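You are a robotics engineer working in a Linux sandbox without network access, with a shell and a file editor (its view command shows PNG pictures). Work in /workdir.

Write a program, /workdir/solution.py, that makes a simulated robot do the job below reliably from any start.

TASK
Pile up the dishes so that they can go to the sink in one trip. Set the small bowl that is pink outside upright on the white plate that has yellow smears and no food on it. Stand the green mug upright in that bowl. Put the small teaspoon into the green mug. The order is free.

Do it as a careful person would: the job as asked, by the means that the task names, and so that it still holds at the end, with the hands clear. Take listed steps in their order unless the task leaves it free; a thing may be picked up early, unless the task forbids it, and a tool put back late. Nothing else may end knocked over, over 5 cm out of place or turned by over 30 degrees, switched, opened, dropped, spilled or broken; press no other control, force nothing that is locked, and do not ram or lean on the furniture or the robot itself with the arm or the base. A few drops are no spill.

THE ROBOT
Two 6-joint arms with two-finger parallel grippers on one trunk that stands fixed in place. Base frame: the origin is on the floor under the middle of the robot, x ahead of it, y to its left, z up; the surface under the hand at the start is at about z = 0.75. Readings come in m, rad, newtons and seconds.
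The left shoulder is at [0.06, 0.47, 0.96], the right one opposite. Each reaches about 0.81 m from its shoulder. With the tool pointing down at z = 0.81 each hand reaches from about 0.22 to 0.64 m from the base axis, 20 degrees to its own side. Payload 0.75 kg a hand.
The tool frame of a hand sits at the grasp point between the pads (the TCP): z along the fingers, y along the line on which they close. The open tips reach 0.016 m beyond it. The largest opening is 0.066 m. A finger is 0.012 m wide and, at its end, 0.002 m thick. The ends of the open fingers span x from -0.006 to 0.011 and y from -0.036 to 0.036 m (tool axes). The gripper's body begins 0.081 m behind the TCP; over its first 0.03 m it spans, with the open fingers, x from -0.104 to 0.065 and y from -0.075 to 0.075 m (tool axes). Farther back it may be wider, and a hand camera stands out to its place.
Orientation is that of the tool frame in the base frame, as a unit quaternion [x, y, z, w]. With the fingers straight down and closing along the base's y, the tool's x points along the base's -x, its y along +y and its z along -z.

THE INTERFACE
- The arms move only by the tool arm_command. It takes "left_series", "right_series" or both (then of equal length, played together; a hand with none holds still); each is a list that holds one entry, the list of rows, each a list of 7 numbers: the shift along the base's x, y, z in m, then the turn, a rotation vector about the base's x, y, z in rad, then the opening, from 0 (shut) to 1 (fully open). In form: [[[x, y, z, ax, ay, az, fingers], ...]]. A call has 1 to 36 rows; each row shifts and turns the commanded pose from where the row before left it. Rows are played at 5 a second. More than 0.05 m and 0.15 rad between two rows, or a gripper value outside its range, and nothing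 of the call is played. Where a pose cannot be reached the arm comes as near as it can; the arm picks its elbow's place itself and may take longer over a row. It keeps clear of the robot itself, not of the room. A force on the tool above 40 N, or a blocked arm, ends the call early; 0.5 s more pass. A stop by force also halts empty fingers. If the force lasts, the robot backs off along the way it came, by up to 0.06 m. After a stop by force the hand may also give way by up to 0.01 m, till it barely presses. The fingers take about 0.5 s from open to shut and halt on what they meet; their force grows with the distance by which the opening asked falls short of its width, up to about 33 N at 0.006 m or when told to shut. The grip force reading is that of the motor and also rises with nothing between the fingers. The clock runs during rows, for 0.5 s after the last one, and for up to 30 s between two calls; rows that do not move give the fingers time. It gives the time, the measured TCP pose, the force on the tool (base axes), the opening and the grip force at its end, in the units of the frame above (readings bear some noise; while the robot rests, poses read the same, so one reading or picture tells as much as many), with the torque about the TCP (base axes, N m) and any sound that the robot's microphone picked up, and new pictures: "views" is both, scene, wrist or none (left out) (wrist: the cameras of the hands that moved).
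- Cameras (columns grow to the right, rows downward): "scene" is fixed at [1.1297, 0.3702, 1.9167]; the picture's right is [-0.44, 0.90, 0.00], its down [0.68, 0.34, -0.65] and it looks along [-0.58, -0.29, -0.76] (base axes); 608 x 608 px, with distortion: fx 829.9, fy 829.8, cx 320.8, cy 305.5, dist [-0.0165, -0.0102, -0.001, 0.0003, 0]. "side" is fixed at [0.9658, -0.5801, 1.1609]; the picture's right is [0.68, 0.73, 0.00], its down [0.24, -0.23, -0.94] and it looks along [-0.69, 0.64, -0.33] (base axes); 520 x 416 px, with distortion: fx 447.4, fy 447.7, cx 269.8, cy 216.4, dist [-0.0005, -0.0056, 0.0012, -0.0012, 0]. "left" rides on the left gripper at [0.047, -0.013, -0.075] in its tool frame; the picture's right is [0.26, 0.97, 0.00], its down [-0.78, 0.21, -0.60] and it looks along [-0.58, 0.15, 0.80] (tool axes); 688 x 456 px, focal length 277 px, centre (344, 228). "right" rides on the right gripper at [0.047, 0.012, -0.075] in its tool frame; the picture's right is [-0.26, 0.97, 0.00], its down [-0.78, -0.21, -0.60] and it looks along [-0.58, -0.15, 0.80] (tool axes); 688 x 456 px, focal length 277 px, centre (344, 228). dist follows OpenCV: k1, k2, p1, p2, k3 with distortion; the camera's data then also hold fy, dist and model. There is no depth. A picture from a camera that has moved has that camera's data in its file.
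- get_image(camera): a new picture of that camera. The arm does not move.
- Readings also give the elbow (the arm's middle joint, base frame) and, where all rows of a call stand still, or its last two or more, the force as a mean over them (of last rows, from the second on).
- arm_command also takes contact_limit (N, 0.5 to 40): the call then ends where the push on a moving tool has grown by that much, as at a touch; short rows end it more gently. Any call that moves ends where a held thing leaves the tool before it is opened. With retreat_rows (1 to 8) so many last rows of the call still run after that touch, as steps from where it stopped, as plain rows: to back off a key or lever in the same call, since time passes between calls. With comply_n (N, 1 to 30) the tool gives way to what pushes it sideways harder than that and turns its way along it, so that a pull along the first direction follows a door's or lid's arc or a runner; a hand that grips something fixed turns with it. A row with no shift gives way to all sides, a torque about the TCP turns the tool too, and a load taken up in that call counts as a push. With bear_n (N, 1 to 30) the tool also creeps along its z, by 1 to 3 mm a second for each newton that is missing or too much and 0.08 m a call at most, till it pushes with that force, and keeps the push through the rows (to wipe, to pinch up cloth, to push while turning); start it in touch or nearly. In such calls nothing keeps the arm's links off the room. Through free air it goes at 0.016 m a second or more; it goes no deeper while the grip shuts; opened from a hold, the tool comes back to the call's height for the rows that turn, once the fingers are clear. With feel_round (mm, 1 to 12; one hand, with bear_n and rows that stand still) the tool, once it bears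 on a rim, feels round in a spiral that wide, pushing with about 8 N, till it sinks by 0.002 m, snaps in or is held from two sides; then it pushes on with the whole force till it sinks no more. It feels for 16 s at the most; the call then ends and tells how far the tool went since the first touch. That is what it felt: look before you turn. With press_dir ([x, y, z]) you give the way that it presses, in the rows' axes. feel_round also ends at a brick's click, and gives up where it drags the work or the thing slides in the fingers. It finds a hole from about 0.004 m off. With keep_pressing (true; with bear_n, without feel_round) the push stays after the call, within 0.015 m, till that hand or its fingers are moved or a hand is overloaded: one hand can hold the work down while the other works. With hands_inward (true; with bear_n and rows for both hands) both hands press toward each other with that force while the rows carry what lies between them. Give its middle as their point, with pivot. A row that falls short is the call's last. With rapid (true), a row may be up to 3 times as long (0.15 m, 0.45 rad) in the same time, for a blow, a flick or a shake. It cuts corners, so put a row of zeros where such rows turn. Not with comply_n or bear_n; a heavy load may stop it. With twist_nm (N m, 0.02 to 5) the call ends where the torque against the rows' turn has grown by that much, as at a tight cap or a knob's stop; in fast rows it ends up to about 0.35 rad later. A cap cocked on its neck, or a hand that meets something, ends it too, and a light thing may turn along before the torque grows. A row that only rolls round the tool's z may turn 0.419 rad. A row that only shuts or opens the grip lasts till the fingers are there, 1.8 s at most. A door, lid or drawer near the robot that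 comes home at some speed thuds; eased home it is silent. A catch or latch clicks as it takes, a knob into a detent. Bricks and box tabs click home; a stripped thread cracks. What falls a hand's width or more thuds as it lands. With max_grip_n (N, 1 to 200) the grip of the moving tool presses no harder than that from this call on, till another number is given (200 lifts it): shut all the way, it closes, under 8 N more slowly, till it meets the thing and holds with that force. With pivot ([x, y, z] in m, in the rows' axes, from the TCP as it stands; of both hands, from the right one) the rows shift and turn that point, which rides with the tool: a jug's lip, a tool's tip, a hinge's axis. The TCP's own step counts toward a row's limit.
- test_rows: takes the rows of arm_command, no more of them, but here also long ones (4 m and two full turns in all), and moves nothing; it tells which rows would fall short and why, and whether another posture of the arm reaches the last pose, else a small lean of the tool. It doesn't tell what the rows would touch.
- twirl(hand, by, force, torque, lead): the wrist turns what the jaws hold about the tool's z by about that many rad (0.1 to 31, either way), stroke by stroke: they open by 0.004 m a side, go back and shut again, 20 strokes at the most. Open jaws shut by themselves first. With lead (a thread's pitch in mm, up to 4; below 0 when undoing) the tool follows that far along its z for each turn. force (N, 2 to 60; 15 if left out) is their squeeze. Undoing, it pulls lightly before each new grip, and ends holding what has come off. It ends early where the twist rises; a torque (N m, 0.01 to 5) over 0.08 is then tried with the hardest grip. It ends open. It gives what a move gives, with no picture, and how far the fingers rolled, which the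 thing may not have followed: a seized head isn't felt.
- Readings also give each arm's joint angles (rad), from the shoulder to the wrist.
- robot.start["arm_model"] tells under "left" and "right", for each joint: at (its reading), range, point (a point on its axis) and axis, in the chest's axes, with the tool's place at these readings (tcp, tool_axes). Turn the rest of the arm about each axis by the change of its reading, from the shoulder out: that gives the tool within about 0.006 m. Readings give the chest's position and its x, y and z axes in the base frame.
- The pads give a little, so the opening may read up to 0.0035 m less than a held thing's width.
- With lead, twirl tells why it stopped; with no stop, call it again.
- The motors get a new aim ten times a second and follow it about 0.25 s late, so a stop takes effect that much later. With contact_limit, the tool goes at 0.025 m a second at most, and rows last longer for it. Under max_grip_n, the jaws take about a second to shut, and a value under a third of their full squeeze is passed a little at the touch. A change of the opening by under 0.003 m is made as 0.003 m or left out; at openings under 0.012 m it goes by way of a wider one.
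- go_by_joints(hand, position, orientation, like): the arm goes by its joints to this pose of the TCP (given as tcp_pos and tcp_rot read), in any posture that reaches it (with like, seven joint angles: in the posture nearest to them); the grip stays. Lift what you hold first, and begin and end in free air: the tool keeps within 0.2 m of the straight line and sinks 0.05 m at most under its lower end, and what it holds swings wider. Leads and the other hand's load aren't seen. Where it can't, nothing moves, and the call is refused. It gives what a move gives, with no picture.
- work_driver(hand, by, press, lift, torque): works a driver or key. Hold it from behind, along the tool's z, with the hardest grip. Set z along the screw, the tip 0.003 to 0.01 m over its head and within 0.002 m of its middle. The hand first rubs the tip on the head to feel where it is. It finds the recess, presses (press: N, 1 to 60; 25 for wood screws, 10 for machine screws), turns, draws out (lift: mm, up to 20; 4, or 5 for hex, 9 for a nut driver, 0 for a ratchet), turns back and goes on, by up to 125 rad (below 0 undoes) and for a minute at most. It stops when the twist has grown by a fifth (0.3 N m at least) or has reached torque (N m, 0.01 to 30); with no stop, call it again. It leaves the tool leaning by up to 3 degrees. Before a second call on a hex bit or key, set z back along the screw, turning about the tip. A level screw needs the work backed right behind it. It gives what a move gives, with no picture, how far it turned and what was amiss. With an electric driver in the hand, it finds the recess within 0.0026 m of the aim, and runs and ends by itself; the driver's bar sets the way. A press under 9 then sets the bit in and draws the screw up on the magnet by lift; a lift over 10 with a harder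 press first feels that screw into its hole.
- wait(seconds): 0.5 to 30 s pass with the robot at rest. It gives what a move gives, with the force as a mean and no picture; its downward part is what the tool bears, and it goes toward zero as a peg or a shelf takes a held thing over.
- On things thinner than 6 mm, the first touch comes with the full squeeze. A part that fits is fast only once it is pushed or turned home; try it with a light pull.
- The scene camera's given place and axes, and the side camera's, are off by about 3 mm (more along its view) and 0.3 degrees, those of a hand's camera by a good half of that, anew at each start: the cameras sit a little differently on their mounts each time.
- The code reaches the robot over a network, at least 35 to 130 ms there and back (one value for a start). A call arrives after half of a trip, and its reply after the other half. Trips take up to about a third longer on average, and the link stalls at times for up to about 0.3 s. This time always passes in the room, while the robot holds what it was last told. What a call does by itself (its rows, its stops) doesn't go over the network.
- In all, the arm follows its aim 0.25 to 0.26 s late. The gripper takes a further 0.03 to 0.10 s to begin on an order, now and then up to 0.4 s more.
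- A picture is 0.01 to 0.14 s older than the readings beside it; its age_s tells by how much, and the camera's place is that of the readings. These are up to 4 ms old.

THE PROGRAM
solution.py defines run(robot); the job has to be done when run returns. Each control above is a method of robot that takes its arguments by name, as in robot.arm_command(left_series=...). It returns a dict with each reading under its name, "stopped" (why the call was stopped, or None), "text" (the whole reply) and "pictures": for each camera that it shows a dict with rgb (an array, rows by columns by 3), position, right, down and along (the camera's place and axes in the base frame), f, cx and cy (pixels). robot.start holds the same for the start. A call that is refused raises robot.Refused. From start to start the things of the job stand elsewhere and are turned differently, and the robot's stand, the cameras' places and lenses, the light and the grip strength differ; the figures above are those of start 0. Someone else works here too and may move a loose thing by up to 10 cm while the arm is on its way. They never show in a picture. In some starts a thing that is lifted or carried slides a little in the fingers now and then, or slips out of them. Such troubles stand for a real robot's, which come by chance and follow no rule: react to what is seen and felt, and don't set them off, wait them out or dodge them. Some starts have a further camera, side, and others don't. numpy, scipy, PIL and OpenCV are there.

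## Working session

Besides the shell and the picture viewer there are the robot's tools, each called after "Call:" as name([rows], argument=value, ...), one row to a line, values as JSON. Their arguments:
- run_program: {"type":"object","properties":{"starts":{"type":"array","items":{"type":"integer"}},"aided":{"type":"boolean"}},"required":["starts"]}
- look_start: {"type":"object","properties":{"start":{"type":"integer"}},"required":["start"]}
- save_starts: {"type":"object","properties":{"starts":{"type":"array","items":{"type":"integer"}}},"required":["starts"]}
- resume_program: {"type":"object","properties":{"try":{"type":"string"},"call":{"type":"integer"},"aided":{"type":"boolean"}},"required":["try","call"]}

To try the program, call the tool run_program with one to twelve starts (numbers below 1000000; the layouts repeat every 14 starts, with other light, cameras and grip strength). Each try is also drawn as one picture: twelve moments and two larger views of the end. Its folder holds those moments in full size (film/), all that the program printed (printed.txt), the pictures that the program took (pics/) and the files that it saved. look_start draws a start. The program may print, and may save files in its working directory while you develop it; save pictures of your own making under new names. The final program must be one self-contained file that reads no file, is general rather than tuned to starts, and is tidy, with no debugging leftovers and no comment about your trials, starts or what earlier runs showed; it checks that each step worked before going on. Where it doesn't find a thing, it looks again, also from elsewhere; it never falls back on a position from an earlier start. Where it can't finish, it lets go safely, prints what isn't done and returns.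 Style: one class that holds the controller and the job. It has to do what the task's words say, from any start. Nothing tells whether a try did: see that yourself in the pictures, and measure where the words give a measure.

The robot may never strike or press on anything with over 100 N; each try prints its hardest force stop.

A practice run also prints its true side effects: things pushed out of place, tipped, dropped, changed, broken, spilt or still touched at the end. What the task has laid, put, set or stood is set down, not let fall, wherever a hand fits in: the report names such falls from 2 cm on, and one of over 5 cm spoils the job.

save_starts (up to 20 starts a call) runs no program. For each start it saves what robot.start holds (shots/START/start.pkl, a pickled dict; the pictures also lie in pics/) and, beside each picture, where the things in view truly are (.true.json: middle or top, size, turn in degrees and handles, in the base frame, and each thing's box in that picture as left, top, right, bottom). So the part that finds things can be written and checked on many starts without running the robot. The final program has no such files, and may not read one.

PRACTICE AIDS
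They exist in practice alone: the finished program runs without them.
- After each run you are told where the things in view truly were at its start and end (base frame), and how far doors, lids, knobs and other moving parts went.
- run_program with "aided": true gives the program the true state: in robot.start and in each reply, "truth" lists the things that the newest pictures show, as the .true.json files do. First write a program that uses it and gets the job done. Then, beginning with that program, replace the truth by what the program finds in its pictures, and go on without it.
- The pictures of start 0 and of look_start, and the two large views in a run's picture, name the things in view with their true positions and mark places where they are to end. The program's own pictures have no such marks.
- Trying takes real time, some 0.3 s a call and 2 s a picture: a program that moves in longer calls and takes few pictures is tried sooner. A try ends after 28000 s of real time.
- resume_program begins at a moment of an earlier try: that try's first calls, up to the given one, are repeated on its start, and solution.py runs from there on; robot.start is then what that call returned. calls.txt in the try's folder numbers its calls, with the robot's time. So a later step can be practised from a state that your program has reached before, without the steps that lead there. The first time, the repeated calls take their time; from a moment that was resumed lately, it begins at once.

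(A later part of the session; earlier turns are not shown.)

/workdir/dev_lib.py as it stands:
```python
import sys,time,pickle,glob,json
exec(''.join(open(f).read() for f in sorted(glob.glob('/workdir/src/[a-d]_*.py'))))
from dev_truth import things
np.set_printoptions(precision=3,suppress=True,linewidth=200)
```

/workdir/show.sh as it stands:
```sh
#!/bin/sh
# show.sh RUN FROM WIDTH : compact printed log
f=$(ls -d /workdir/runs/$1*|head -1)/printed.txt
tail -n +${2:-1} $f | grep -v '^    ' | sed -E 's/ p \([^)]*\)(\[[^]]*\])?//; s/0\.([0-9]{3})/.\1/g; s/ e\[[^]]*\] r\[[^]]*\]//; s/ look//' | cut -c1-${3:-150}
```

```bash
cd /workdir && cat dev_k2.py; python dev_k2.py 14
```

```text
from dev_view import *
rows=[]
for d in sorted(glob.glob('runs/*/log.pkl')):
    tag=d.split('/')[1]
    if int(tag[:3])<int(sys.argv[1]): continue
    R=Run(tag); L={e[0]:e for e in R.log}
    for sn in R.snaps:
        if sn[0]!='sight': continue
        _,hand,n,before,after,T=sn
        e=L.get(n+2)
        if not e or e[1]!='arm_command' or e[2][hand+'_series'][0][-1][6]>0.01: continue
        j=R.job(after); t=j.tool(hand)
        g=e[3][hand+'_finger_gap']; g2=L[n+3][3].get(hand+'_finger_gap',0)
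        sp=j.things['spoon']; loc=(np.linalg.inv(sp)@t@np.array([0,0,.016,1]))[:3]*1000
        prev=[s for s in R.snaps if s[0]=='sight' and s[2]<n][-1]; jp=R.job(prev[4])
        # tip height by vision before landing
        tv=placed(jp.tool(hand)@np.linalg.inv(forward(hand,jp.joints[hand]))@forward(hand,j.joints[hand]),TIPS*(1,0,1))[:,2].min()-jp.things['spoon'][2,3]
        dz=(e[3][hand+'_tcp_pos'][2]-L[n][3][hand+'_tcp_pos'][2])*1000
        rows.append((tag,n,hand[0],g*1000,g2*1000,np.degrees(np.arcsin(t[2,1])),np.degrees(np.arcsin(t[2,0])),*loc,tv*1000,dz,j.joints[hand][2],T['spoon']['tilt']))
rows.sort(key=lambda r:abs(r[5]))
for r in rows: print('%s %3d %s gap %4.1f %4.1f roll %3.0f pitch %3.0f tip %4.0f %3.0f %4.1f vis %4.1f dz %4.1f elbow %.2f T%d'%r)
016_start76 166 r gap  7.4  7.4 roll  -0 pitch  -4 tip  -43  -0  4.4 vis  2.0 dz  0.2 elbow 1.06 T18
016_start47  86 r gap  8.1  8.1 roll  -0 pitch -17 tip  -44   2  2.5 vis -0.7 dz -0.7 elbow 0.90 T0
016_start68  91 r gap  0.0  0.0 roll   0 pitch -36 tip  -40   3  3.3 vis  0.2 dz  2.0 elbow 0.97 T0
015_start60 233 r gap  7.2  7.2 roll   0 pitch  -9 tip  -39   1  1.1 vis  5.8 dz -0.5 elbow 0.90 T13
014_start47 116 r gap  1.3  1.0 roll  -0 pitch -29 tip  -25  -4  3.1 vis  9.8 dz  4.2 elbow 1.13 T13
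014_start42 117 r gap  6.8  6.8 roll   0 pitch   5 tip  -34   3  0.7 vis -0.4 dz -0.2 elbow 1.00 T13
014_start46 126 r gap  6.7  6.7 roll  -0 pitch -21 tip  -31  -4  4.2 vis  9.5 dz  0.2 elbow 1.42 T5
016_start74 156 r gap  7.0  7.0 roll  -0 pitch   9 tip  -36  -2  3.1 vis -4.4 dz -0.4 elbow 1.30 T13
015_start59  77 r gap  6.5  6.5 roll   0 pitch -27 tip  -37  -1  4.5 vis  4.7 dz  0.2 elbow 0.88 T0
016_start64 179 r gap  8.0  8.0 roll   1 pitch   9 tip  -46  -0  4.7 vis -3.9 dz -0.6 elbow 0.95 T0
015_start58  89 r gap  6.5  6.5 roll  -1 pitch -19 tip  -33  -2  3.0 vis -4.2 dz -0.1 elbow 1.19 T0
014_start53  82 r gap  7.4  7.4 roll   1 pitch -11 tip  -34  -2  1.4 vis  4.1 dz -0.2 elbow 1.30 T0
016_start70 152 r gap  7.1  7.1 roll  -1 pitch   1 tip  -41   0 -0.2 vis -1.6 dz -0.5 elbow 1.10 T13
016_start82  83 r gap  8.4  8.4 roll  -1 pitch -36 tip  -39   3  2.7 vis  2.4 dz  0.4 elbow 0.96 T0
015_start44  83 r gap 27.4 27.4 roll  -1 pitch -19 tip   40   1  4.4 vis  6.5 dz  0.1 elbow 0.98 T0
016_start68 115 r gap  8.2  8.2 roll  -1 pitch -26 tip  -42  -2  3.5 vis -0.2 dz -0.1 elbow 0.97 T0
016_start76 215 r gap  7.7  7.7 roll  -1 pitch -10 tip  -39   0  0.9 vis -2.5 dz -0.5 elbow 0.99 T13
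016_start75  86 r gap  2.6  2.5 roll   1 pitch -20 tip  -41  -1  2.4 vis  1.9 dz -0.8 elbow 1.07 T0
016_start72  99 r gap  1.9  1.9 roll   1 pitch -28 tip   -7   0  5.3 vis  5.0 dz  0.0 elbow 0.89 T0
015_start62 122 r gap  7.3  7.3 roll  -1 pitch  -9 tip  -31  -0  1.1 vis  0.2 dz  0.1 elbow 1.34 T0
016_start54  81 r gap  8.1  8.1 roll   1 pitch -36 tip  -38   0  2.3 vis  3.0 dz -0.5 elbow 1.06 T0
015_start60 184 r gap  7.2  7.2 roll  -1 pitch -10 tip  -42   1  1.1 vis  5.8 dz  0.4 elbow 0.95 T18
015_start57  93 r gap  7.2  7.2 roll   1 pitch -21 tip  -34   4  3.2 vis -5.2 dz -0.3 elbow 1.06 T0
014_start51  88 r gap  6.6  6.6 roll  -1 pitch -10 tip  -34   2  2.1 vis -5.6 dz -0.9 elbow 1.36 T0
016_start66  82 r gap  8.0  8.0 roll   1 pitch -10 tip  -44  -2  4.1 vis  3.7 dz -1.0 elbow 0.91 T0
016_start77 106 r gap  7.9  7.8 roll  -1 pitch -30 tip  -35   1  4.6 vis  7.1 dz  0.1 elbow 0.98 T0
015_start55 136 r gap  7.4  7.4 roll   1 pitch  -1 tip  -35   1  0.3 vis  0.4 dz -0.2 elbow 1.79 T5
014_start46  91 r gap  5.2  5.2 roll   1 pitch -20 tip   -9   2  2.5 vis  2.4 dz  0.2 elbow 0.98 T0
016_start75 122 r gap  7.2  7.2 roll   1 pitch -21 tip  -37   1  2.2 vis  6.4 dz -0.5 elbow 1.04 T18
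015_start58 127 r gap  6.7  6.7 roll  -1 pitch  19 tip  -33  -2  1.2 vis -7.7 dz -0.3 elbow 1.14 T0
016_start74 119 r gap  1.7  1.7 roll   1 pitch  20 tip  -42   0  1.3 vis -4.4 dz -0.9 elbow 1.01 T13
016_start76 124 r gap  7.4  7.4 roll   2 pitch  -2 tip  -41  -3  3.9 vis  0.6 dz -1.0 elbow 1.12 T18
015_start56 112 l gap  7.0  7.0 roll  -2 pitch -28 tip  -31   5  8.9 vis  6.7 dz -0.3 elbow 0.84 T13
014_start45 136 l gap  7.3  7.3 roll  -2 pitch -12 tip  -32   2  5.5 vis  2.4 dz  0.2 elbow 1.18 T0
014_start43 129 r gap  7.0  7.0 roll   2 pitch -27 tip  -33   0  4.6 vis  0.9 dz -0.2 elbow 1.32 T18
015_start59 121 r gap  7.1  7.1 roll   2 pitch  -1 tip  -34  -0  2.5 vis -5.7 dz -0.6 elbow 1.83 T0
016_start76  87 r gap  1.9  1.9 roll   2 pitch -24 tip   -4   2  5.3 vis  2.0 dz -1.1 elbow 0.81 T0
014_start43  92 r gap  7.0  1.4 roll   2 pitch -27 tip  -34   1  1.4 vis -3.5 dz  0.4 elbow 1.21 T0
014_start48 122 r gap  6.9  6.9 roll   2 pitch  -8 tip  -36   0  4.0 vis  0.8 dz -0.2 elbow 1.62 T18
015_start44 124 r gap  7.0  7.0 roll  -2 pitch -10 tip  -31  -2  2.4 vis  5.2 dz -0.6 elbow 1.16 T5
014_start50 135 r gap  7.7  7.3 roll   3 pitch  -9 tip  -35   0  1.2 vis  3.7 dz -0.1 elbow 1.15 T5
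015_start55  85 r gap  6.9  6.9 roll   3 pitch -29 tip  -40  -1  4.5 vis  5.7 dz -0.1 elbow 0.99 T0
014_start52 109 r gap  7.0  7.0 roll  -3 pitch  -7 tip  -34  -2  4.8 vis  6.2 dz -1.5 elbow 1.04 T13
016_start64  94 r gap  1.9  1.9 roll   3 pitch -19 tip   -6   1  2.5 vis  1.3 dz -0.5 elbow 1.29 T0
016_start74  80 r gap  1.7  1.7 roll  -3 pitch -22 tip   -5   0  3.1 vis  3.8 dz -0.7 elbow 1.02 T13
014_start45  94 r gap  5.1  5.1 roll   3 pitch -26 tip   -2   2  7.1 vis  4.2 dz  0.3 elbow 1.15 T0
016_start64 130 r gap  0.0  0.0 roll   4 pitch  11 tip  -41  -1  3.0 vis  8.6 dz -1.0 elbow 0.80 T18
016_start70 129 r gap 11.2  7.7 roll   4 pitch   1 tip  -47   0  2.5 vis  0.1 dz -0.6 elbow 1.16 T18
016_start72 137 r gap  8.0  8.0 roll  -4 pitch   0 tip  -40   2  2.4 vis  2.9 dz -1.5 elbow 0.78 T13
014_start43 173 r gap  7.0  7.0 roll   4 pitch -27 tip  -37  -0  6.4 vis  1.9 dz  0.1 elbow 1.43 T18
016_start64 155 r gap  7.0  0.0 roll   4 pitch  12 tip  -41  -3  1.9 vis -4.1 dz -0.7 elbow 0.78 T18
015_start63 115 r gap  1.7  1.7 roll   5 pitch -11 tip  -32  -2  4.1 vis  9.4 dz -1.9 elbow 0.82 T13
016_start70  90 r gap  4.7  4.7 roll   7 pitch -38 tip   -6   3  7.5 vis  4.1 dz -0.7 elbow 0.90 T0
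015_start47 132 r gap  1.3  1.3 roll   7 pitch -19 tip  -32   2  6.9 vis  5.7 dz -1.9 elbow 0.89 T13
015_start56  75 r gap  2.9  2.4 roll  -7 pitch -27 tip   41   1  6.6 vis  6.9 dz  4.2 elbow 1.07 T0
015_start54  87 r gap  0.0  0.0 roll   7 pitch -34 tip  -35  -3  8.0 vis  4.2 dz -3.4 elbow 0.93 T0
014_start50  96 r gap  6.3  6.6 roll  -8 pitch -19 tip  -37   0  3.7 vis  4.1 dz -1.2 elbow 1.13 T0
015_start63 154 r gap  7.1  7.1 roll   8 pitch  -3 tip  -32  -3  2.0 vis  8.6 dz -2.1 elbow 0.89 T0
015_start62  82 r gap  4.7  4.4 roll  -8 pitch -25 tip   -3   3  7.3 vis  4.8 dz -1.5 elbow 0.95 T0
014_start49 138 r gap  7.0  7.0 roll   8 pitch -13 tip  -33  -0  3.9 vis  4.6 dz -2.1 elbow 0.91 T0
014_start47 240 r gap  7.3  7.3 roll   8 pitch -19 tip  -30  -3  5.1 vis  6.3 dz -1.0 elbow 0.93 T18
014_start49 101 r gap  1.9  1.8 roll   9 pitch -10 tip  -31  -2  9.9 vis  7.1 dz  2.4 elbow 1.04 T13
014_start49  80 r gap  0.0  0.0 roll   9 pitch -12 tip  -33  -2  4.4 vis  5.4 dz -0.2 elbow 1.08 T0
014_start42  77 r gap  4.7  4.7 roll  -9 pitch -18 tip   44  -3  6.4 vis  6.5 dz  0.7 elbow 0.89 T0
015_start60  79 r gap  6.8  6.8 roll   9 pitch -28 tip  -44   2  4.8 vis  6.8 dz -1.7 elbow 1.08 T0
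015_start61  92 r gap  6.8  6.8 roll  10 pitch -18 tip  -33  -1  7.2 vis  4.0 dz -2.1 elbow 0.98 T0
015_start47  92 r gap  1.3  1.3 roll  10 pitch -17 tip  -35  -4  4.9 vis  1.6 dz -2.3 elbow 1.04 T0
014_start47  94 r gap  0.0  0.0 roll  10 pitch -18 tip  -37  -0  5.8 vis  2.0 dz -0.8 elbow 1.07 T0
014_start48  82 r gap  5.0  5.0 roll -10 pitch -24 tip   -6  -1  6.3 vis  4.7 dz  0.0 elbow 0.95 T0
015_start63  88 r gap  2.1  1.5 roll  10 pitch -10 tip  -32  -5  8.6 vis  7.5 dz  1.8 elbow 1.10 T0
015_start60 147 r gap  1.5  1.5 roll  10 pitch  -9 tip  -41   2  4.8 vis  9.4 dz -2.6 elbow 1.06 T5
015_start60 111 r gap  1.5  1.5 roll  11 pitch  -0 tip  -38   4  2.8 vis  5.5 dz -3.0 elbow 0.91 T18
014_start47 172 r gap  0.0  0.0 roll  12 pitch -20 tip  -33   3  7.5 vis  8.4 dz  0.3 elbow 1.03 T18
014_start47 217 r gap  2.3  0.0 roll  12 pitch -21 tip  -31   2  6.6 vis  8.0 dz  0.2 elbow 1.03 T5
014_start52  86 r gap  0.0  0.0 roll -13 pitch  -9 tip  -34   1  6.8 vis 10.8 dz -0.4 elbow 1.26 T0
014_start47 194 r gap  0.0  0.0 roll  13 pitch -20 tip  -30  -3  8.1 vis  9.0 dz -2.2 elbow 1.02 T18
015_start54 170 r gap  0.0  0.0 roll  14 pitch -17 tip  -37  -3  8.2 vis  8.7 dz -4.4 elbow 0.55 T13
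015_start54 109 r gap  1.1  1.1 roll  15 pitch -30 tip  -27   1  8.7 vis 15.8 dz  1.6 elbow 0.79 T13
014_start47 151 r gap  0.0  0.0 roll  15 pitch -16 tip  -31  -7  7.6 vis  7.3 dz -3.6 elbow 0.92 T18
015_start54 225 r gap  0.0  0.0 roll  16 pitch -15 tip  -48  -7  9.3 vis 10.7 dz -5.8 elbow 0.48 T13
015_start54 247 r gap  0.0  0.0 roll  17 pitch -17 tip  -54  -3  6.8 vis  8.7 dz -6.2 elbow 0.54 T13
015_start47 192 r gap  0.0  0.0 roll  18 pitch  -8 tip  -33  -4 10.8 vis  8.9 dz -5.5 elbow 0.87 T13
015_start47 214 r gap  0.0  0.0 roll  19 pitch   2 tip  -32  -6  7.9 vis  8.0 dz -5.7 elbow 0.76 T13
015_start47 169 r gap  0.0  0.0 roll  20 pitch  -1 tip  -37  -7  7.4 vis  6.4 dz -5.9 elbow 1.01 T0
```

```bash
cd /workdir && ./show.sh 016_start70 | cut -c1-130 | tail -62; ./show.sh 016_start74 | cut -c1-130 | tail -50
```

```text
13 20s l S:bmp W:bp g.0499 b (.423 .219 .750 t0)[-4 -5 -0 T0]
17 25s l S:bmp W:b g.0093 b* (.418 .227 .766 t4)[-7 -5 -3 T1]
21 32s l S:bmp W:bp g.0093 b* (.290 -.054 .802 t1)[-6 -3 -3 T3]
24 35s l S:bmp W:bp g.0093 b* (.291 -.049 .779 t1)[-4 -2 -2 T3]
28 land [ 8.5  7.4  2.5 -0.2]
32 51s SURVEY m (.508 .008 .750 t0)[-3 -3 0 T0] b (.291 -.055 .755 t0)[-3 -5 -0 T0] s (.641 -.108 .750 t0)[-3 -1 0 T0]
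UNDONE ['mug', 'spoon']
PLAN mug left 1.64 direct elbow 1.11 tilt 30 30 
35 57s l S:mp W:m g.0422 m (.508 .008 .750 t0)[-2 -3 0 T0]
38 59s l S:p W: g.0422 m (.508 .008 .750 t0)[52 -12 0 T0]
Trouble: the mug is not where it was
43 70s SURVEY m (.454 .017 .750 t0)[-3 -4 0 T0] b (.291 -.055 .755 t0)[-3 -5 -0 T0] s (.642 -.106 .750 t0)[-2 1 0 T0]
UNDONE ['mug', 'spoon']
PLAN mug left 1.55 direct elbow 1.16 tilt 20 20 
46 79s l S:bmp W:bmp g.0422 m (.452 .016 .750 t0)[-5 -4 0 T0]
49 82s l S:bmp W:bmp g.0422 m (.453 .016 .750 t0)[-4 -5 0 T0]
53 86s l S:bmp W:bmp g.0422 m (.453 .015 .750 t0)[-4 -6 0 T0]
58 91s l S:bmp W:bm g.0068 m* (.451 .018 .775 t1)[-5 -4 -1 T2]
62 96s l S:bmp W:bmp g.0068 m* (.301 -.052 .842 t0)[-3 -4 2 T1]
66 100s l S:bmp W:bmp g.0068 m* (.298 -.055 .797 t2)[-5 -4 6 T2]
71 land [9.2 7.2 7.1 6.6 6.6]
76 119s SURVEY m (.304 -.057 .774 t3)[-5 -3 -2 T4] b (.292 -.057 .755 t0)[-3 -4 -0 T0] s (.641 -.108 .750 t0)[-3 -1 0 T0]
UNDONE ['spoon']
PLAN spoon right 5.76 relay elbow 0.93 tilt 36 36 along -5 skew -15
78 126s sight z.845 s (.635 -.119 .749 t2)[-9 -11 -1 T0]
80 129s sight z.789 s (.645 -.115 .741 t2)[1 -9 -9 T0]
82 130s sight z.784 s (.643 -.114 .744 t7)[-1 -7 -6 T0]
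90 land [19.3 14.5 10.6 10.   5.9  4.8  4.5  4.4]
91 139s sight z.767 s (.646 -.113 .747 t4)[2 -7 -3 T0]
96 144s r S:bmp W: g.0047 s* (.649 -.117 .771 t6)[-0 -7 -4 T18]
100 153s r S:bmp W: g.0047 s* (.472 -.149 .775 t0)[4 -3 -3 T24]
103 154s r S:bmp W: g.0047 s* (.470 -.150 .771 t0)[4 -4 -4 T23]
107 land [11.2  7.2  4.1 -0.6]
111 170s SURVEY m (.303 -.056 .773 t3)[-5 -3 -2 T4] b (.292 -.057 .755 t0)[-3 -4 -0 T0] s (.466 -.143 .750 t0)[2 3 0 T18]
UNDONE ['spoon']
PLAN spoon right 0.58 direct elbow 1.09 tilt 0 72 along -42 skew 0
114 175s r S:bmp W:bmp g.0657 s (.466 -.143 .750 t0)[2 3 0 T18]
116 180s sight z.856 s (.449 -.142 .744 t1)[-15 4 -6 T18]
118 183s sight z.788 s (.448 -.147 .741 t3)[-16 -1 -9 T18]
129 land [16.5 13.3 13.   9.1  6.9  4.2 -0.1 -1.7 -1.7 -1.7]
130 194s sight z.767 s (.447 -.149 .749 t4)[-17 -3 -1 T18]
131 STOPPED stopped in row 3 (right hand): the force on the tool passed its limit 
Trouble: the right arm was stopped: stopped in row 3 (right hand): the force on the tool passed its limit at 40 N (the readings ar
136 207s SURVEY m (.302 -.057 .774 t2)[-6 -3 -2 T4] b (.292 -.057 .755 t0)[-3 -4 -0 T0] s (.462 -.144 .750 t0)[1 3 0 T13]
UNDONE ['spoon']
PLAN spoon right 0.64 direct elbow 1.01 tilt 0 72 along -42 skew 0
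139 212s r S:bmp W:bmp g.0657 s (.462 -.144 .750 t0)[1 3 0 T13]
141 218s sight z.856 s (.447 -.144 .744 t2)[-15 4 -6 T13]
143 220s sight z.788 s (.445 -.147 .743 t1)[-16 0 -7 T13]
152 land [17.8 13.4  9.4  4.6  1.5 -3.7 -3.9 -4.1 -3.9]
153 229s sight z.766 s (.445 -.149 .750 t2)[-16 -2 0 T13]
157 233s r S:mp W:p g.0071 s* (.453 -.158 .765 t1)[-8 -10 -2 T11]
158 SLIDE spoon [ -1. -11.  -5.] g.0071 T74 z1.008
162 242s r S:bmp W:bmp g.0071 s* (.290 -.049 .996 t72)[-5 -0 -3 T74]
166 246s r S:bmp W:bm g.0071 s* (.287 -.048 .956 t71)[-5 2 -2 T74]
169 250s r S:bmp W: g.0071 s* (.285 -.046 .869 t72)[-4 3 -2 T74]
173 land [ 9.5  5.4  2.  -1.8]
177 264s SURVEY m (.303 -.055 .774 t3)[-5 -2 -2 T4] b (.292 -.057 .755 t0)[-3 -4 -0 T0]
180 270s l S:bmp W:bmp g.0657 
UNDONE []
TILTS {'b': 0, 'p': 0, 'm': 4, 's': 62}
END calls 181 clock 276.5 cpu 24
48 68s l S:bmp W:m g.0049 m* (.578 .132 .777 t1)[-0 0 -1 T1]
51 74s l S:bmp W:m g.0049 m* (.352 -.023 .843 t2)[-1 -0 -1 T2]
56 79s l S:bmp W:bm g.0049 m* (.355 -.018 .793 t1)[-2 -0 -2 T2]
61 land [11.7  7.9  3.5  0.5 -1.8]
65 95s SURVEY m (.351 -.027 .773 t4)[-5 -1 0 T4] b (.350 -.031 .755 t0)[-4 1 -0 T0] s (.536 -.085 .750 t0)[-5 2 0 T0]
UNDONE ['spoon']
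PLAN spoon right 5.85 relay elbow 0.89 tilt 18 18 along -28 skew 30
67 101s sight z.853 s (.541 -.081 .754 t1)[0 6 4 T0]
69 104s sight z.796 s (.574 -.115 .745 t2)[-5 5 -5 T13]
PLAN spoon right 5.41 relay elbow 0.98 tilt 18 18 along -5 skew 15
71 107s sight z.846 s (.577 -.114 .753 t4)[-2 6 3 T13]
73 110s sight z.796 s (.578 -.115 .746 t5)[-2 5 -4 T13]
80 land [20.4 14.  12.   5.5  2.7  2.5  2.5]
81 118s sight z.767 s (.577 -.111 .749 t9)[-2 8 -1 T13]
86 122s r S:bmp W: g.0017 s* (.579 -.112 .775 t7)[-1 4 -5 T84]
90 129s r S:bmp W:p g.0017 s* (.420 -.199 .776 t2)[-2 6 -4 T86]
93 132s r S:bmp W:p g.0017 s* (.421 -.200 .774 t0)[-2 6 -2 T88]
99 land [10.4  5.   0.9  0.5  0.4  0.6]
103 148s SURVEY m (.349 -.025 .773 t4)[-6 -0 1 T4] b (.350 -.031 .755 t0)[-4 1 -0 T0] s (.416 -.205 .750 t0)[-7 2 0 T13]
UNDONE ['spoon']
PLAN spoon right 1.69 direct elbow 1.14 tilt 18 54 along -42 skew 30
106 156s r S:bmp W:bmp g.0658 s (.416 -.205 .750 t0)[-7 2 0 T13]
108 164s sight z.853 s (.434 -.210 .752 t3)[12 -3 2 T13]
110 166s sight z.798 s (.435 -.210 .751 t2)[12 -3 1 T13]
119 land [17.7 13.5 12.8  8.1  3.6 -2.3 -2.9 -3.1 -3. ]
120 176s sight z.767 s (.433 -.210 .750 t1)[10 -3 0 T13]
124 179s r S:bmp W: g.0017 s* (.440 -.231 .767 t2)[12 -2 -4 T90]
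125 SLIDE spoon [  1. -14.  -8.] g.0017 T89 z.793
127 181s r S:bmp W: g.0017 s* (.443 -.232 .775 t1)[3 8 -12 T89]
131 184s r S:bmp W: g.0017 s* (.443 -.232 .770 t1)[5 9 -11 T89]
136 land [ 9.1  7.4  2.6 -0.2]
140 200s SURVEY m (.353 -.025 .773 t2)[-5 1 1 T4] b (.350 -.031 .755 t0)[-4 1 -0 T0] s (.420 -.230 .750 t0)[-14 -3 0 T13]
UNDONE ['spoon']
PLAN spoon right 2.37 direct elbow 1.40 tilt 9 63 along -42 skew 0
143 208s r S:bmp W:bmp g.0661 s (.420 -.230 .750 t0)[-14 -3 0 T13]
145 215s sight z.854 s (.437 -.222 .748 t4)[3 5 -2 T13]
147 218s sight z.798 s (.435 -.220 .748 t0)[1 7 -2 T13]
156 land [15.8 12.1  8.6  5.8 -1.  -5.1 -6.  -6.2 -6.1]
157 227s sight z.767 s (.438 -.219 .748 t1)[4 8 -2 T13]
161 231s r S:bmp W: g.0070 s* (.435 -.219 .765 t2)[3 9 -3 T11]
162 SLIDE spoon [ 4.  8. -2.] g.0070 T35 z.876
165 241s r S:bmp W: g.0070 s* (.369 -.028 .998 t73)[3 3 4 T77]
169 244s r S:bmp W: g.0070 s* (.368 -.030 .955 t72)[3 1 3 T76]
173 250s r S:bmp W: g.0070 s* (.367 -.029 .868 t72)[1 3 0 T77]
177 land [10.6  5.8  3.3 -3.4]
181 265s SURVEY m (.353 -.027 .773 t7)[-6 1 1 T11] b (.350 -.031 .755 t0)[-4 1 -0 T0]
184 271s l S:bmp W:bmp g.0661 
UNDONE []
TILTS {'b': 0, 'p': 0, 'm': 11, 's': 69}
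END calls 185 clock 277.2 cpu 24
```

```bash
cd /workdir && python dev_view.py 016_start66 115 118 121 126 && sed -n 1,330p src/b_vision.py
```

```text
# -------------------------------------------------------------------- vision

def project(view, points, camera=None):
    """Pixel columns and rows of base points; far outside for points behind."""
    camera = view.camera if camera is None else camera
    local = (points - camera[..., None, :3, 3]) @ camera[..., :3, :3]
    depth = np.maximum(local[..., 2], 1e-4)
    x, y = local[..., 0] / depth, local[..., 1] / depth
    if view.dist is not None:
        k1, k2, p1, p2, k3 = view.dist
        r2 = np.minimum(x * x + y * y, 2.0)
        k = 1 + r2 * (k1 + r2 * (k2 + r2 * k3))
        x, y = (x * k + 2 * p1 * x * y + p2 * (r2 + 2 * x * x),
                y * k + p1 * (r2 + 2 * y * y) + 2 * p2 * x * y)
    return np.stack([view.fx * x + view.cx - 0.5, view.fy * y + view.cy - 0.5], -1)


def pixel_index(view, pixels):
    """Nearest rows and columns; what lies outside falls on the hidden border."""
    rows, columns = view.clear.shape
    return (np.clip(pixels[..., 1] + 0.5, 0, rows - 1).astype(np.intp),
            np.clip(pixels[..., 0] + 0.5, 0, columns - 1).astype(np.intp))


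def disc(radius):
    return cv2.getStructuringElement(cv2.MORPH_ELLIPSE, (2 * radius + 1,) * 2)


def make_view(picture, cast=None, on_hand=False):
    """A picture with its camera, as colour maps relative to the table's own colour."""
    axes = np.array([picture['right'], picture['down'], picture['along']], float).T
    view = SimpleNamespace(
        camera=pose(picture['position'], Rotation.from_matrix(axes).as_matrix()),
        fx=picture['f'], fy=picture.get('fy', picture['f']), cx=picture['cx'], cy=picture['cy'],
        dist=picture.get('dist'), on_hand=on_hand, votes={})
    rgb = cv2.GaussianBlur(np.asarray(picture['rgb'], np.float32), (0, 0), 0.6)
    view.clear = np.zeros(rgb.shape[:2], bool)
    view.clear[2:-2, 2:-2] = True

    index = pixel_index(view, project(view, grid(np.arange(0.24, 0.8, 0.01), np.arange(-0.4, 0.4, 0.01), [TABLE])))
    table = rgb[index][view.clear[index]]
    if len(table) < 200:
        table = rgb.reshape(-1, 3)[::29]
    bright = table.mean(1)
    table = table[bright >= 0.55 * np.percentile(bright, 90)]
    view.cast = np.median(table / (table.mean(1, keepdims=True) + 1e-3), 0) if cast is None else cast
    red, green, blue = cv2.split(rgb / (view.cast * max(np.median(table.mean(1)), 20.0)).astype(np.float32))

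    total = red + green + blue + 0.25
    view.light = (red + green + blue) / 3
    view.maps = {'dark': -0.4 * np.log(total / 3),
                 'pink': np.clip(np.minimum(red + blue - 2 * green, 2 * (red - green)) / total, 0, 1),
                 'green': np.clip((green - np.maximum(red, blue)) / total, 0, 1),
                 'yellow': (np.minimum(red, green) - blue) / total,
                 'brown': np.minimum(red - green, green - blue) / total,
                 'teal': (np.minimum(green, blue) - red) / total}
    view.painted = {'pink': view.maps['pink'] > 0.08, 'green': view.maps['green'] > 0.06}
    black = (view.light < 0.3) & ~view.painted['pink'] & ~view.painted['green']
    if on_hand:
        # The fingers reach no higher into the picture than this.
        black[:int(view.cy - 0.34 * view.fy)] = False
    black = cv2.morphologyEx(black.astype(np.uint8), cv2.MORPH_OPEN, disc(3))
    _, labels, sizes, _ = cv2.connectedComponentsWithStats(black)
    robot = sizes[:, cv2.CC_STAT_AREA] > 4000
    robot[labels[~view.clear]], robot[0] = True, False
    view.clear &= cv2.dilate(robot[labels].astype(np.uint8), disc(3)) == 0
    view.open_to = {'pink': view.clear & ~view.painted['green'], 'green': view.clear & ~view.painted['pink']}
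    view.open_to['dark'] = view.open_to['pink'] & view.open_to['green']
    return view


def without(view, hidden):
    return SimpleNamespace(**{**vars(view), 'open_to': {colour: mask & ~hidden for colour, mask in view.open_to.items()}})


def behind(view, things, margin=2):
    """The view without the pixels that these round things cover."""
    for name, frame in things.items():
        view = without(view, silhouette(view, name, frame, margin))
    return view


def within_bowl(view, frame):
    """The view without the bowl's own wall, which hides the foot of what stands in it."""
    opening = covered(view, placed(frame, rim_points('bowl', 40) * (0.9, 0.9, 1)))
    return without(view, silhouette(view, 'bowl', frame, 2) & ~opening)


def edge_votes(view, colour, slack):
    """Per direction (16) and pixel: does the colour rise that way within `slack` pixels?"""
    if (colour, slack) not in view.votes:
        across = cv2.Sobel(view.maps[colour], cv2.CV_32F, 1, 0) / 4
        down = cv2.Sobel(view.maps[colour], cv2.CV_32F, 0, 1) / 4
        size = np.hypot(across, down) + 1e-6
        low, high = (0.03, 0.09) if colour == 'dark' else (0.012, 0.035)
        strength = np.clip((size - low) / (high - low), 0, 1) * view.clear
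        layers = []
        for angle in circle(16):
            agreement = (across * np.float32(np.cos(angle)) + down * np.float32(np.sin(angle))) / size
            layer = strength * np.clip((agreement - 0.85) / 0.1, 0, 1)
            layers.append(cv2.dilate((255 * layer).astype(np.uint8), disc(slack)))
        view.votes[colour, slack] = np.stack(layers)
    return view.votes[colour, slack]


def rim_points(name, count):
    return ROUND[name].ring * heading(circle(count)) + ROUND[name].rim * UP


def outward(pixels):
    """Normals of a projected rim that is seen from its open side."""
    along = np.roll(pixels, -1, -2) - np.roll(pixels, 1, -2)
    return unit(np.stack([-along[..., 1], along[..., 0]], -1))


def wall_points(name, count):
    """Points on the coloured outside, and their normals."""
    height, radius = ROUND[name].wall.T
    around = heading(circle(count))[:, None]
    normals = unit(around - np.gradient(radius, height)[:, None] * UP)
    return (radius[:, None] * around + height[:, None] * UP).reshape(-1, 3), normals.reshape(-1, 3)


def rim_votes(view, name, frames, slack, camera, count):
    """For points round a rim: whether its edge shows there, whether they are in sight, and their pixels."""
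    shape = ROUND[name]
    pixels = project(view, placed(frames, rim_points(name, count)), camera)
    normals, index = outward(pixels), pixel_index(view, pixels)
    direction = np.round(np.arctan2(normals[..., 1], normals[..., 0]) * 8 / np.pi).astype(np.intp) % 16
    layers = edge_votes(view, shape.colour, slack)
    votes = layers[(direction, *index)]
    if name == 'cup':
        votes = np.maximum(votes, layers[((direction + 8) % 16, *index)])
    return votes / 255, view.open_to[shape.colour][index], pixels


def evidence(view, name, frames, slack, camera=None, count=32):
    """How well a view bears out a round thing at these poses: about 0.5 and more
    where it is, 0 where it is out of sight, below 0 where it is not."""
    shape = ROUND[name]
    camera = view.camera if camera is None else camera
    open_to = view.open_to[shape.colour]
    eye = np.einsum('...ji,...j->...i', frames[..., :3, :3], camera[..., :3, 3] - frames[..., :3, 3])
    sees_inside = eye[..., 2] > shape.rim
    votes, in_sight, _ = rim_votes(view, name, frames, slack, camera, count)
    score = sees_inside * (in_sight * (votes - 0.3)).mean(-1)
    if shape.wall is None:
        return score

    painted = view.painted[shape.colour]
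    index = pixel_index(view, project(view, placed(frames, rim_points(name, 12) * (0.8, 0.8, 1)), camera))
    score = score - sees_inside * painted[index].mean(-1)
    points, normals = wall_points(name, count // 2)
    facing = np.maximum((unit(eye[..., None, :] - points) * normals).sum(-1) - 0.2, 0)
    index = pixel_index(view, project(view, placed(frames, points), camera))
    agreed = (facing * open_to[index] * (2 * painted[index] - 1)).sum(-1)
    return score + 0.6 * agreed / (facing.sum(-1) + 0.01 * len(points))


def outline(view, name, frame, camera, count=96):
    """Points of a thing that show as edges, and the way in which its colour rises there."""
    shape = ROUND[name]
    points = rim_points(name, count)
    normals = outward(project(view, placed(frame, points), camera))
    if (camera[:3, 3] - frame[:3, 3]) @ frame[:3, 2] < shape.rim:
        points, normals = points[:0], normals[:0]
    if shape.wall is None:
        return points, normals
    wall = wall_points(name, 60)[0]
    pixels = np.clip(project(view, placed(frame, wall), camera), -1e4, 1e4).astype(np.float32)
    hull = cv2.convexHull(pixels, returnPoints=False)[:, 0]
    points, normals = [points], [normals]
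    for first, second in zip(hull, np.roll(hull, -1)):
        along = pixels[second] - pixels[first]
        if min(wall[first, 2], wall[second, 2]) < shape.wall[-1, 0]:
            pieces = int(np.linalg.norm(wall[second] - wall[first]) / 0.004) + 1
            points.append(wall[first] + (np.arange(pieces)[:, None] + 0.5) / pieces * (wall[second] - wall[first]))
            normals.append(np.tile(unit(np.array([-along[1], along[0]])), (pieces, 1)))
    return np.concatenate(points), np.concatenate(normals)


def edge_offsets(view, colour, pixels, normals, reach):
    """How far along the normals the real edges lie, in pixels, with weights."""
    steps = np.arange(-reach - 1, reach + 1.01, 0.25)
    line = np.clip(pixels[:, None] + steps[:, None] * normals[:, None], -9, 9999)
    profile = map_coordinates(view.maps[colour], [line[..., 1], line[..., 0]], order=1)
    rise, steps = profile[:, 8:] - profile[:, :-8], steps[4:-4]
    best = (np.minimum(rise, 0.1) * np.exp(-0.5 * (steps / reach) ** 2) + rise).argmax(1)
    each = np.arange(len(pixels))
    usable = view.open_to[colour][pixel_index(view, line[each, best + 4])] & (best > 0) & (best < len(steps) - 1)
    return steps[best], usable * np.clip((rise[each, best] - 0.015) / 0.05, 0, 1)


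def fit_outlines(sightings, start, information, reaches=(7, 5, 4, 3, 2, 2)):
    """Robust least squares on the things' edges; gives the unknowns and their covariance.

    sightings(x) lists (view, name, thing's pose, camera's pose) for the unknowns
    x, which have a prior of zero with the given information matrix.
    """
    x = np.array(start, float)
    for reach in reaches:
        seen = sightings(x)
        outlines = [outline(*sighting) for sighting in seen]

        def drawn(changed):
            return [project(view, placed(frame, points), camera)
                    for (view, _, frame, camera), (points, _) in zip(changed, outlines)]

        pixels = drawn(seen)
        found = [edge_offsets(view, ROUND[name].colour, at, normals, reach)
                 for (view, name, _, _), at, (_, normals) in zip(seen, pixels, outlines)]
        offsets, weights = (np.concatenate(part) for part in zip(*found))
        pixels, normals = np.concatenate(pixels), np.concatenate([normals for _, normals in outlines])
        slopes = np.array([((np.concatenate(drawn(sightings(x + change))) - pixels) * normals).sum(1) / 1e-5
                           for change in 1e-5 * np.eye(len(x))]).T * (weights > 0)[:, None]
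        step = np.zeros(len(x))
        for spread in np.array([1.0, 0.8, 0.6, 0.6, 0.6]) * reach:
            trust = 0.15 * weights / (1 + ((offsets - slopes @ step) / spread) ** 2) ** 2
            total = slopes.T @ (slopes * trust[:, None]) + information
            step = np.linalg.solve(total, slopes.T @ (trust * offsets) - information @ x)
        x += step
    return x, np.linalg.inv(total)


def peaks(frames, scores, least, distance, most=6):
    """The best scoring poses that lie at least `distance` apart."""
    found, scores = [], scores.copy()
    while len(found) < most and scores.max() >= least:
        best = scores.argmax()
        found.append((frames[best], scores[best]))
        scores[apart(frames, frames[best]) < distance] = -np.inf
    return found


def best_poses(view, name, frames, step):
    """Those of the poses, about `step` apart, that a view bears out best."""
    distance = np.linalg.norm(view.camera[:3, 3] - frames[:, :3, 3].mean(0) - ROUND[name].rim * UP)
    slack = int(np.clip(np.round(0.75 * step * view.fx / distance), 2, 7))
    scores = [evidence(view, name, part, slack) for part in np.array_split(frames, len(frames) // 4000 + 1)]
    return peaks(frames, np.concatenate(scores), 0.15, ROUND[name].radius)


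def refined(view, name, frame, freedom):
    """A pose fitted to one view, within the given spreads, and its evidence."""
    change, _ = fit_outlines(lambda x: [(view, name, nudged(frame, x), view.camera)], np.zeros(6),
                             np.diag(1 / np.square(freedom)), (5, 3, 2))
    frame = nudged(frame, change)
    return frame, evidence(view, name, frame, 2, count=80)


def plate_marks(view, frame):
    """How yellow a plate's smears are, and what share of its well is covered by food."""
    spots = grid(*[np.arange(-0.085, 0.086, 0.003)] * 2)
    radius = np.linalg.norm(spots, axis=1)
    index = pixel_index(view, project(view, placed(frame, np.c_[spots, np.interp(radius, (0.05, 0.07), (0.008, 0.025))])))
    shown = view.open_to['dark'][index] & (view.maps['teal'][index] < 0.04)
    yellow = view.maps['yellow'][index][shown & (radius < 0.085)]
    brown = view.maps['brown'][index][shown & (radius < 0.055)]
    if len(yellow) < 1200 or len(brown) < 400:
        return 0.0, 0.0
    return np.percentile(yellow, 90) - np.percentile(yellow, 30), np.mean(brown > 0.05)


def covered(view, points, margin=0):
    """The pixels within the hull of these points."""
    pixels = project(view, points)
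    mask = np.zeros(view.clear.shape, np.uint8)
    if np.abs(pixels).max() < 2e4:
        cv2.fillConvexPoly(mask, cv2.convexHull(np.round(pixels).astype(np.int32)), 1)
    return cv2.dilate(mask, disc(margin)) > 0


def silhouette(view, name, frame, margin=0):
    """The pixels that a round thing covers, without any handle."""
    shape = ROUND[name]
    points = rim_points(name, 40) * (shape.radius / shape.ring, shape.radius / shape.ring, 1)
    points = np.r_[points, points * (1, 1, 0.5) if shape.wall is None else wall_points(name, 40)[0]]
    return covered(view, placed(frame, points), margin)


def handle_evidence(view, frame):
    """For each of 72 turns of the mug about its axis, how well a view shows the handle there."""
    points = placed(frame @ pose(rotation=about('z', circle(72))), np.insert(HANDLE, 1, 0.0, axis=1))
    index = pixel_index(view, project(view, points))
    slack = int(np.clip(0.003 * view.fx / np.linalg.norm(view.camera[:3, 3] - points[0, 0]), 1, 8))
    telling = view.open_to['green'] & ~silhouette(view, 'mug', frame, 2 * slack)
    green = cv2.dilate((view.painted['green'] & telling).astype(np.uint8), disc(slack))
    return (telling[index] * (2.0 * green[index] - 1)).mean(-1)


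def spoon_points(along, across, margin=0.0):
    """Points of the spoon: `across` runs from -1 to 1 over its width plus a margin."""
    along, across = grid(along, across).T
    half = np.interp(along, SPOON[:, 0], SPOON[:, 1]) + margin
    return np.c_[along, across * half, np.interp(along, SPOON[:, 0], SPOON[:, 2])]


def spoon_evidence(view, frames, grain, slack=0, head_only=False):
    """How well a view shows glinting metal against a plain ground at these poses (up to 1).

    `grain` is the number of pixels over which a sharp edge changes.
    """
    shade = view.maps['dark']
    if ('metal', grain, slack) not in view.votes:
        view.votes['metal', grain, slack] = (cv2.dilate(shade, disc(slack)),
                                             cv2.morphologyEx(shade, cv2.MORPH_GRADIENT, disc(grain)))
    darkest, glint = view.votes['metal', grain, slack]

    def at(points):
        return pixel_index(view, project(view, placed(frames, points)))

    ring = SPOON_HEAD + 0.031 * heading(circle(12))
    ground = at(ring if head_only else np.r_[spoon_points(np.arange(-0.07, 0.071, 0.014), (-1, 1), 0.010),
                                             spoon_points((-0.080, 0.079), (-1, 0, 1))])
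    level = np.median(shade[ground], -1)[..., None]

    def odd(values):
        return np.clip((np.abs(values - level) - 0.05) / 0.11, 0, 1)

    def metal(index):
        shown = view.open_to['dark'][index]
        return (odd(darkest[index]) * shown).mean(-1) * np.clip(glint[index] * shown / 0.12, 0, 1).mean(-1)

    clutter = np.where(view.open_to['dark'][ground], odd(shade[ground]), 0.6).mean(-1)
    head = metal(at(spoon_points(np.arange(0.032, 0.068, 0.008), (-0.75, 0, 0.75))))
    if head_only:
        return head - 1.3 * clutter
    return np.sqrt(head * metal(at(spoon_points(np.arange(-0.067, 0.026, 0.005), (-0.5, 0.5))))) - 1.3 * clutter
```

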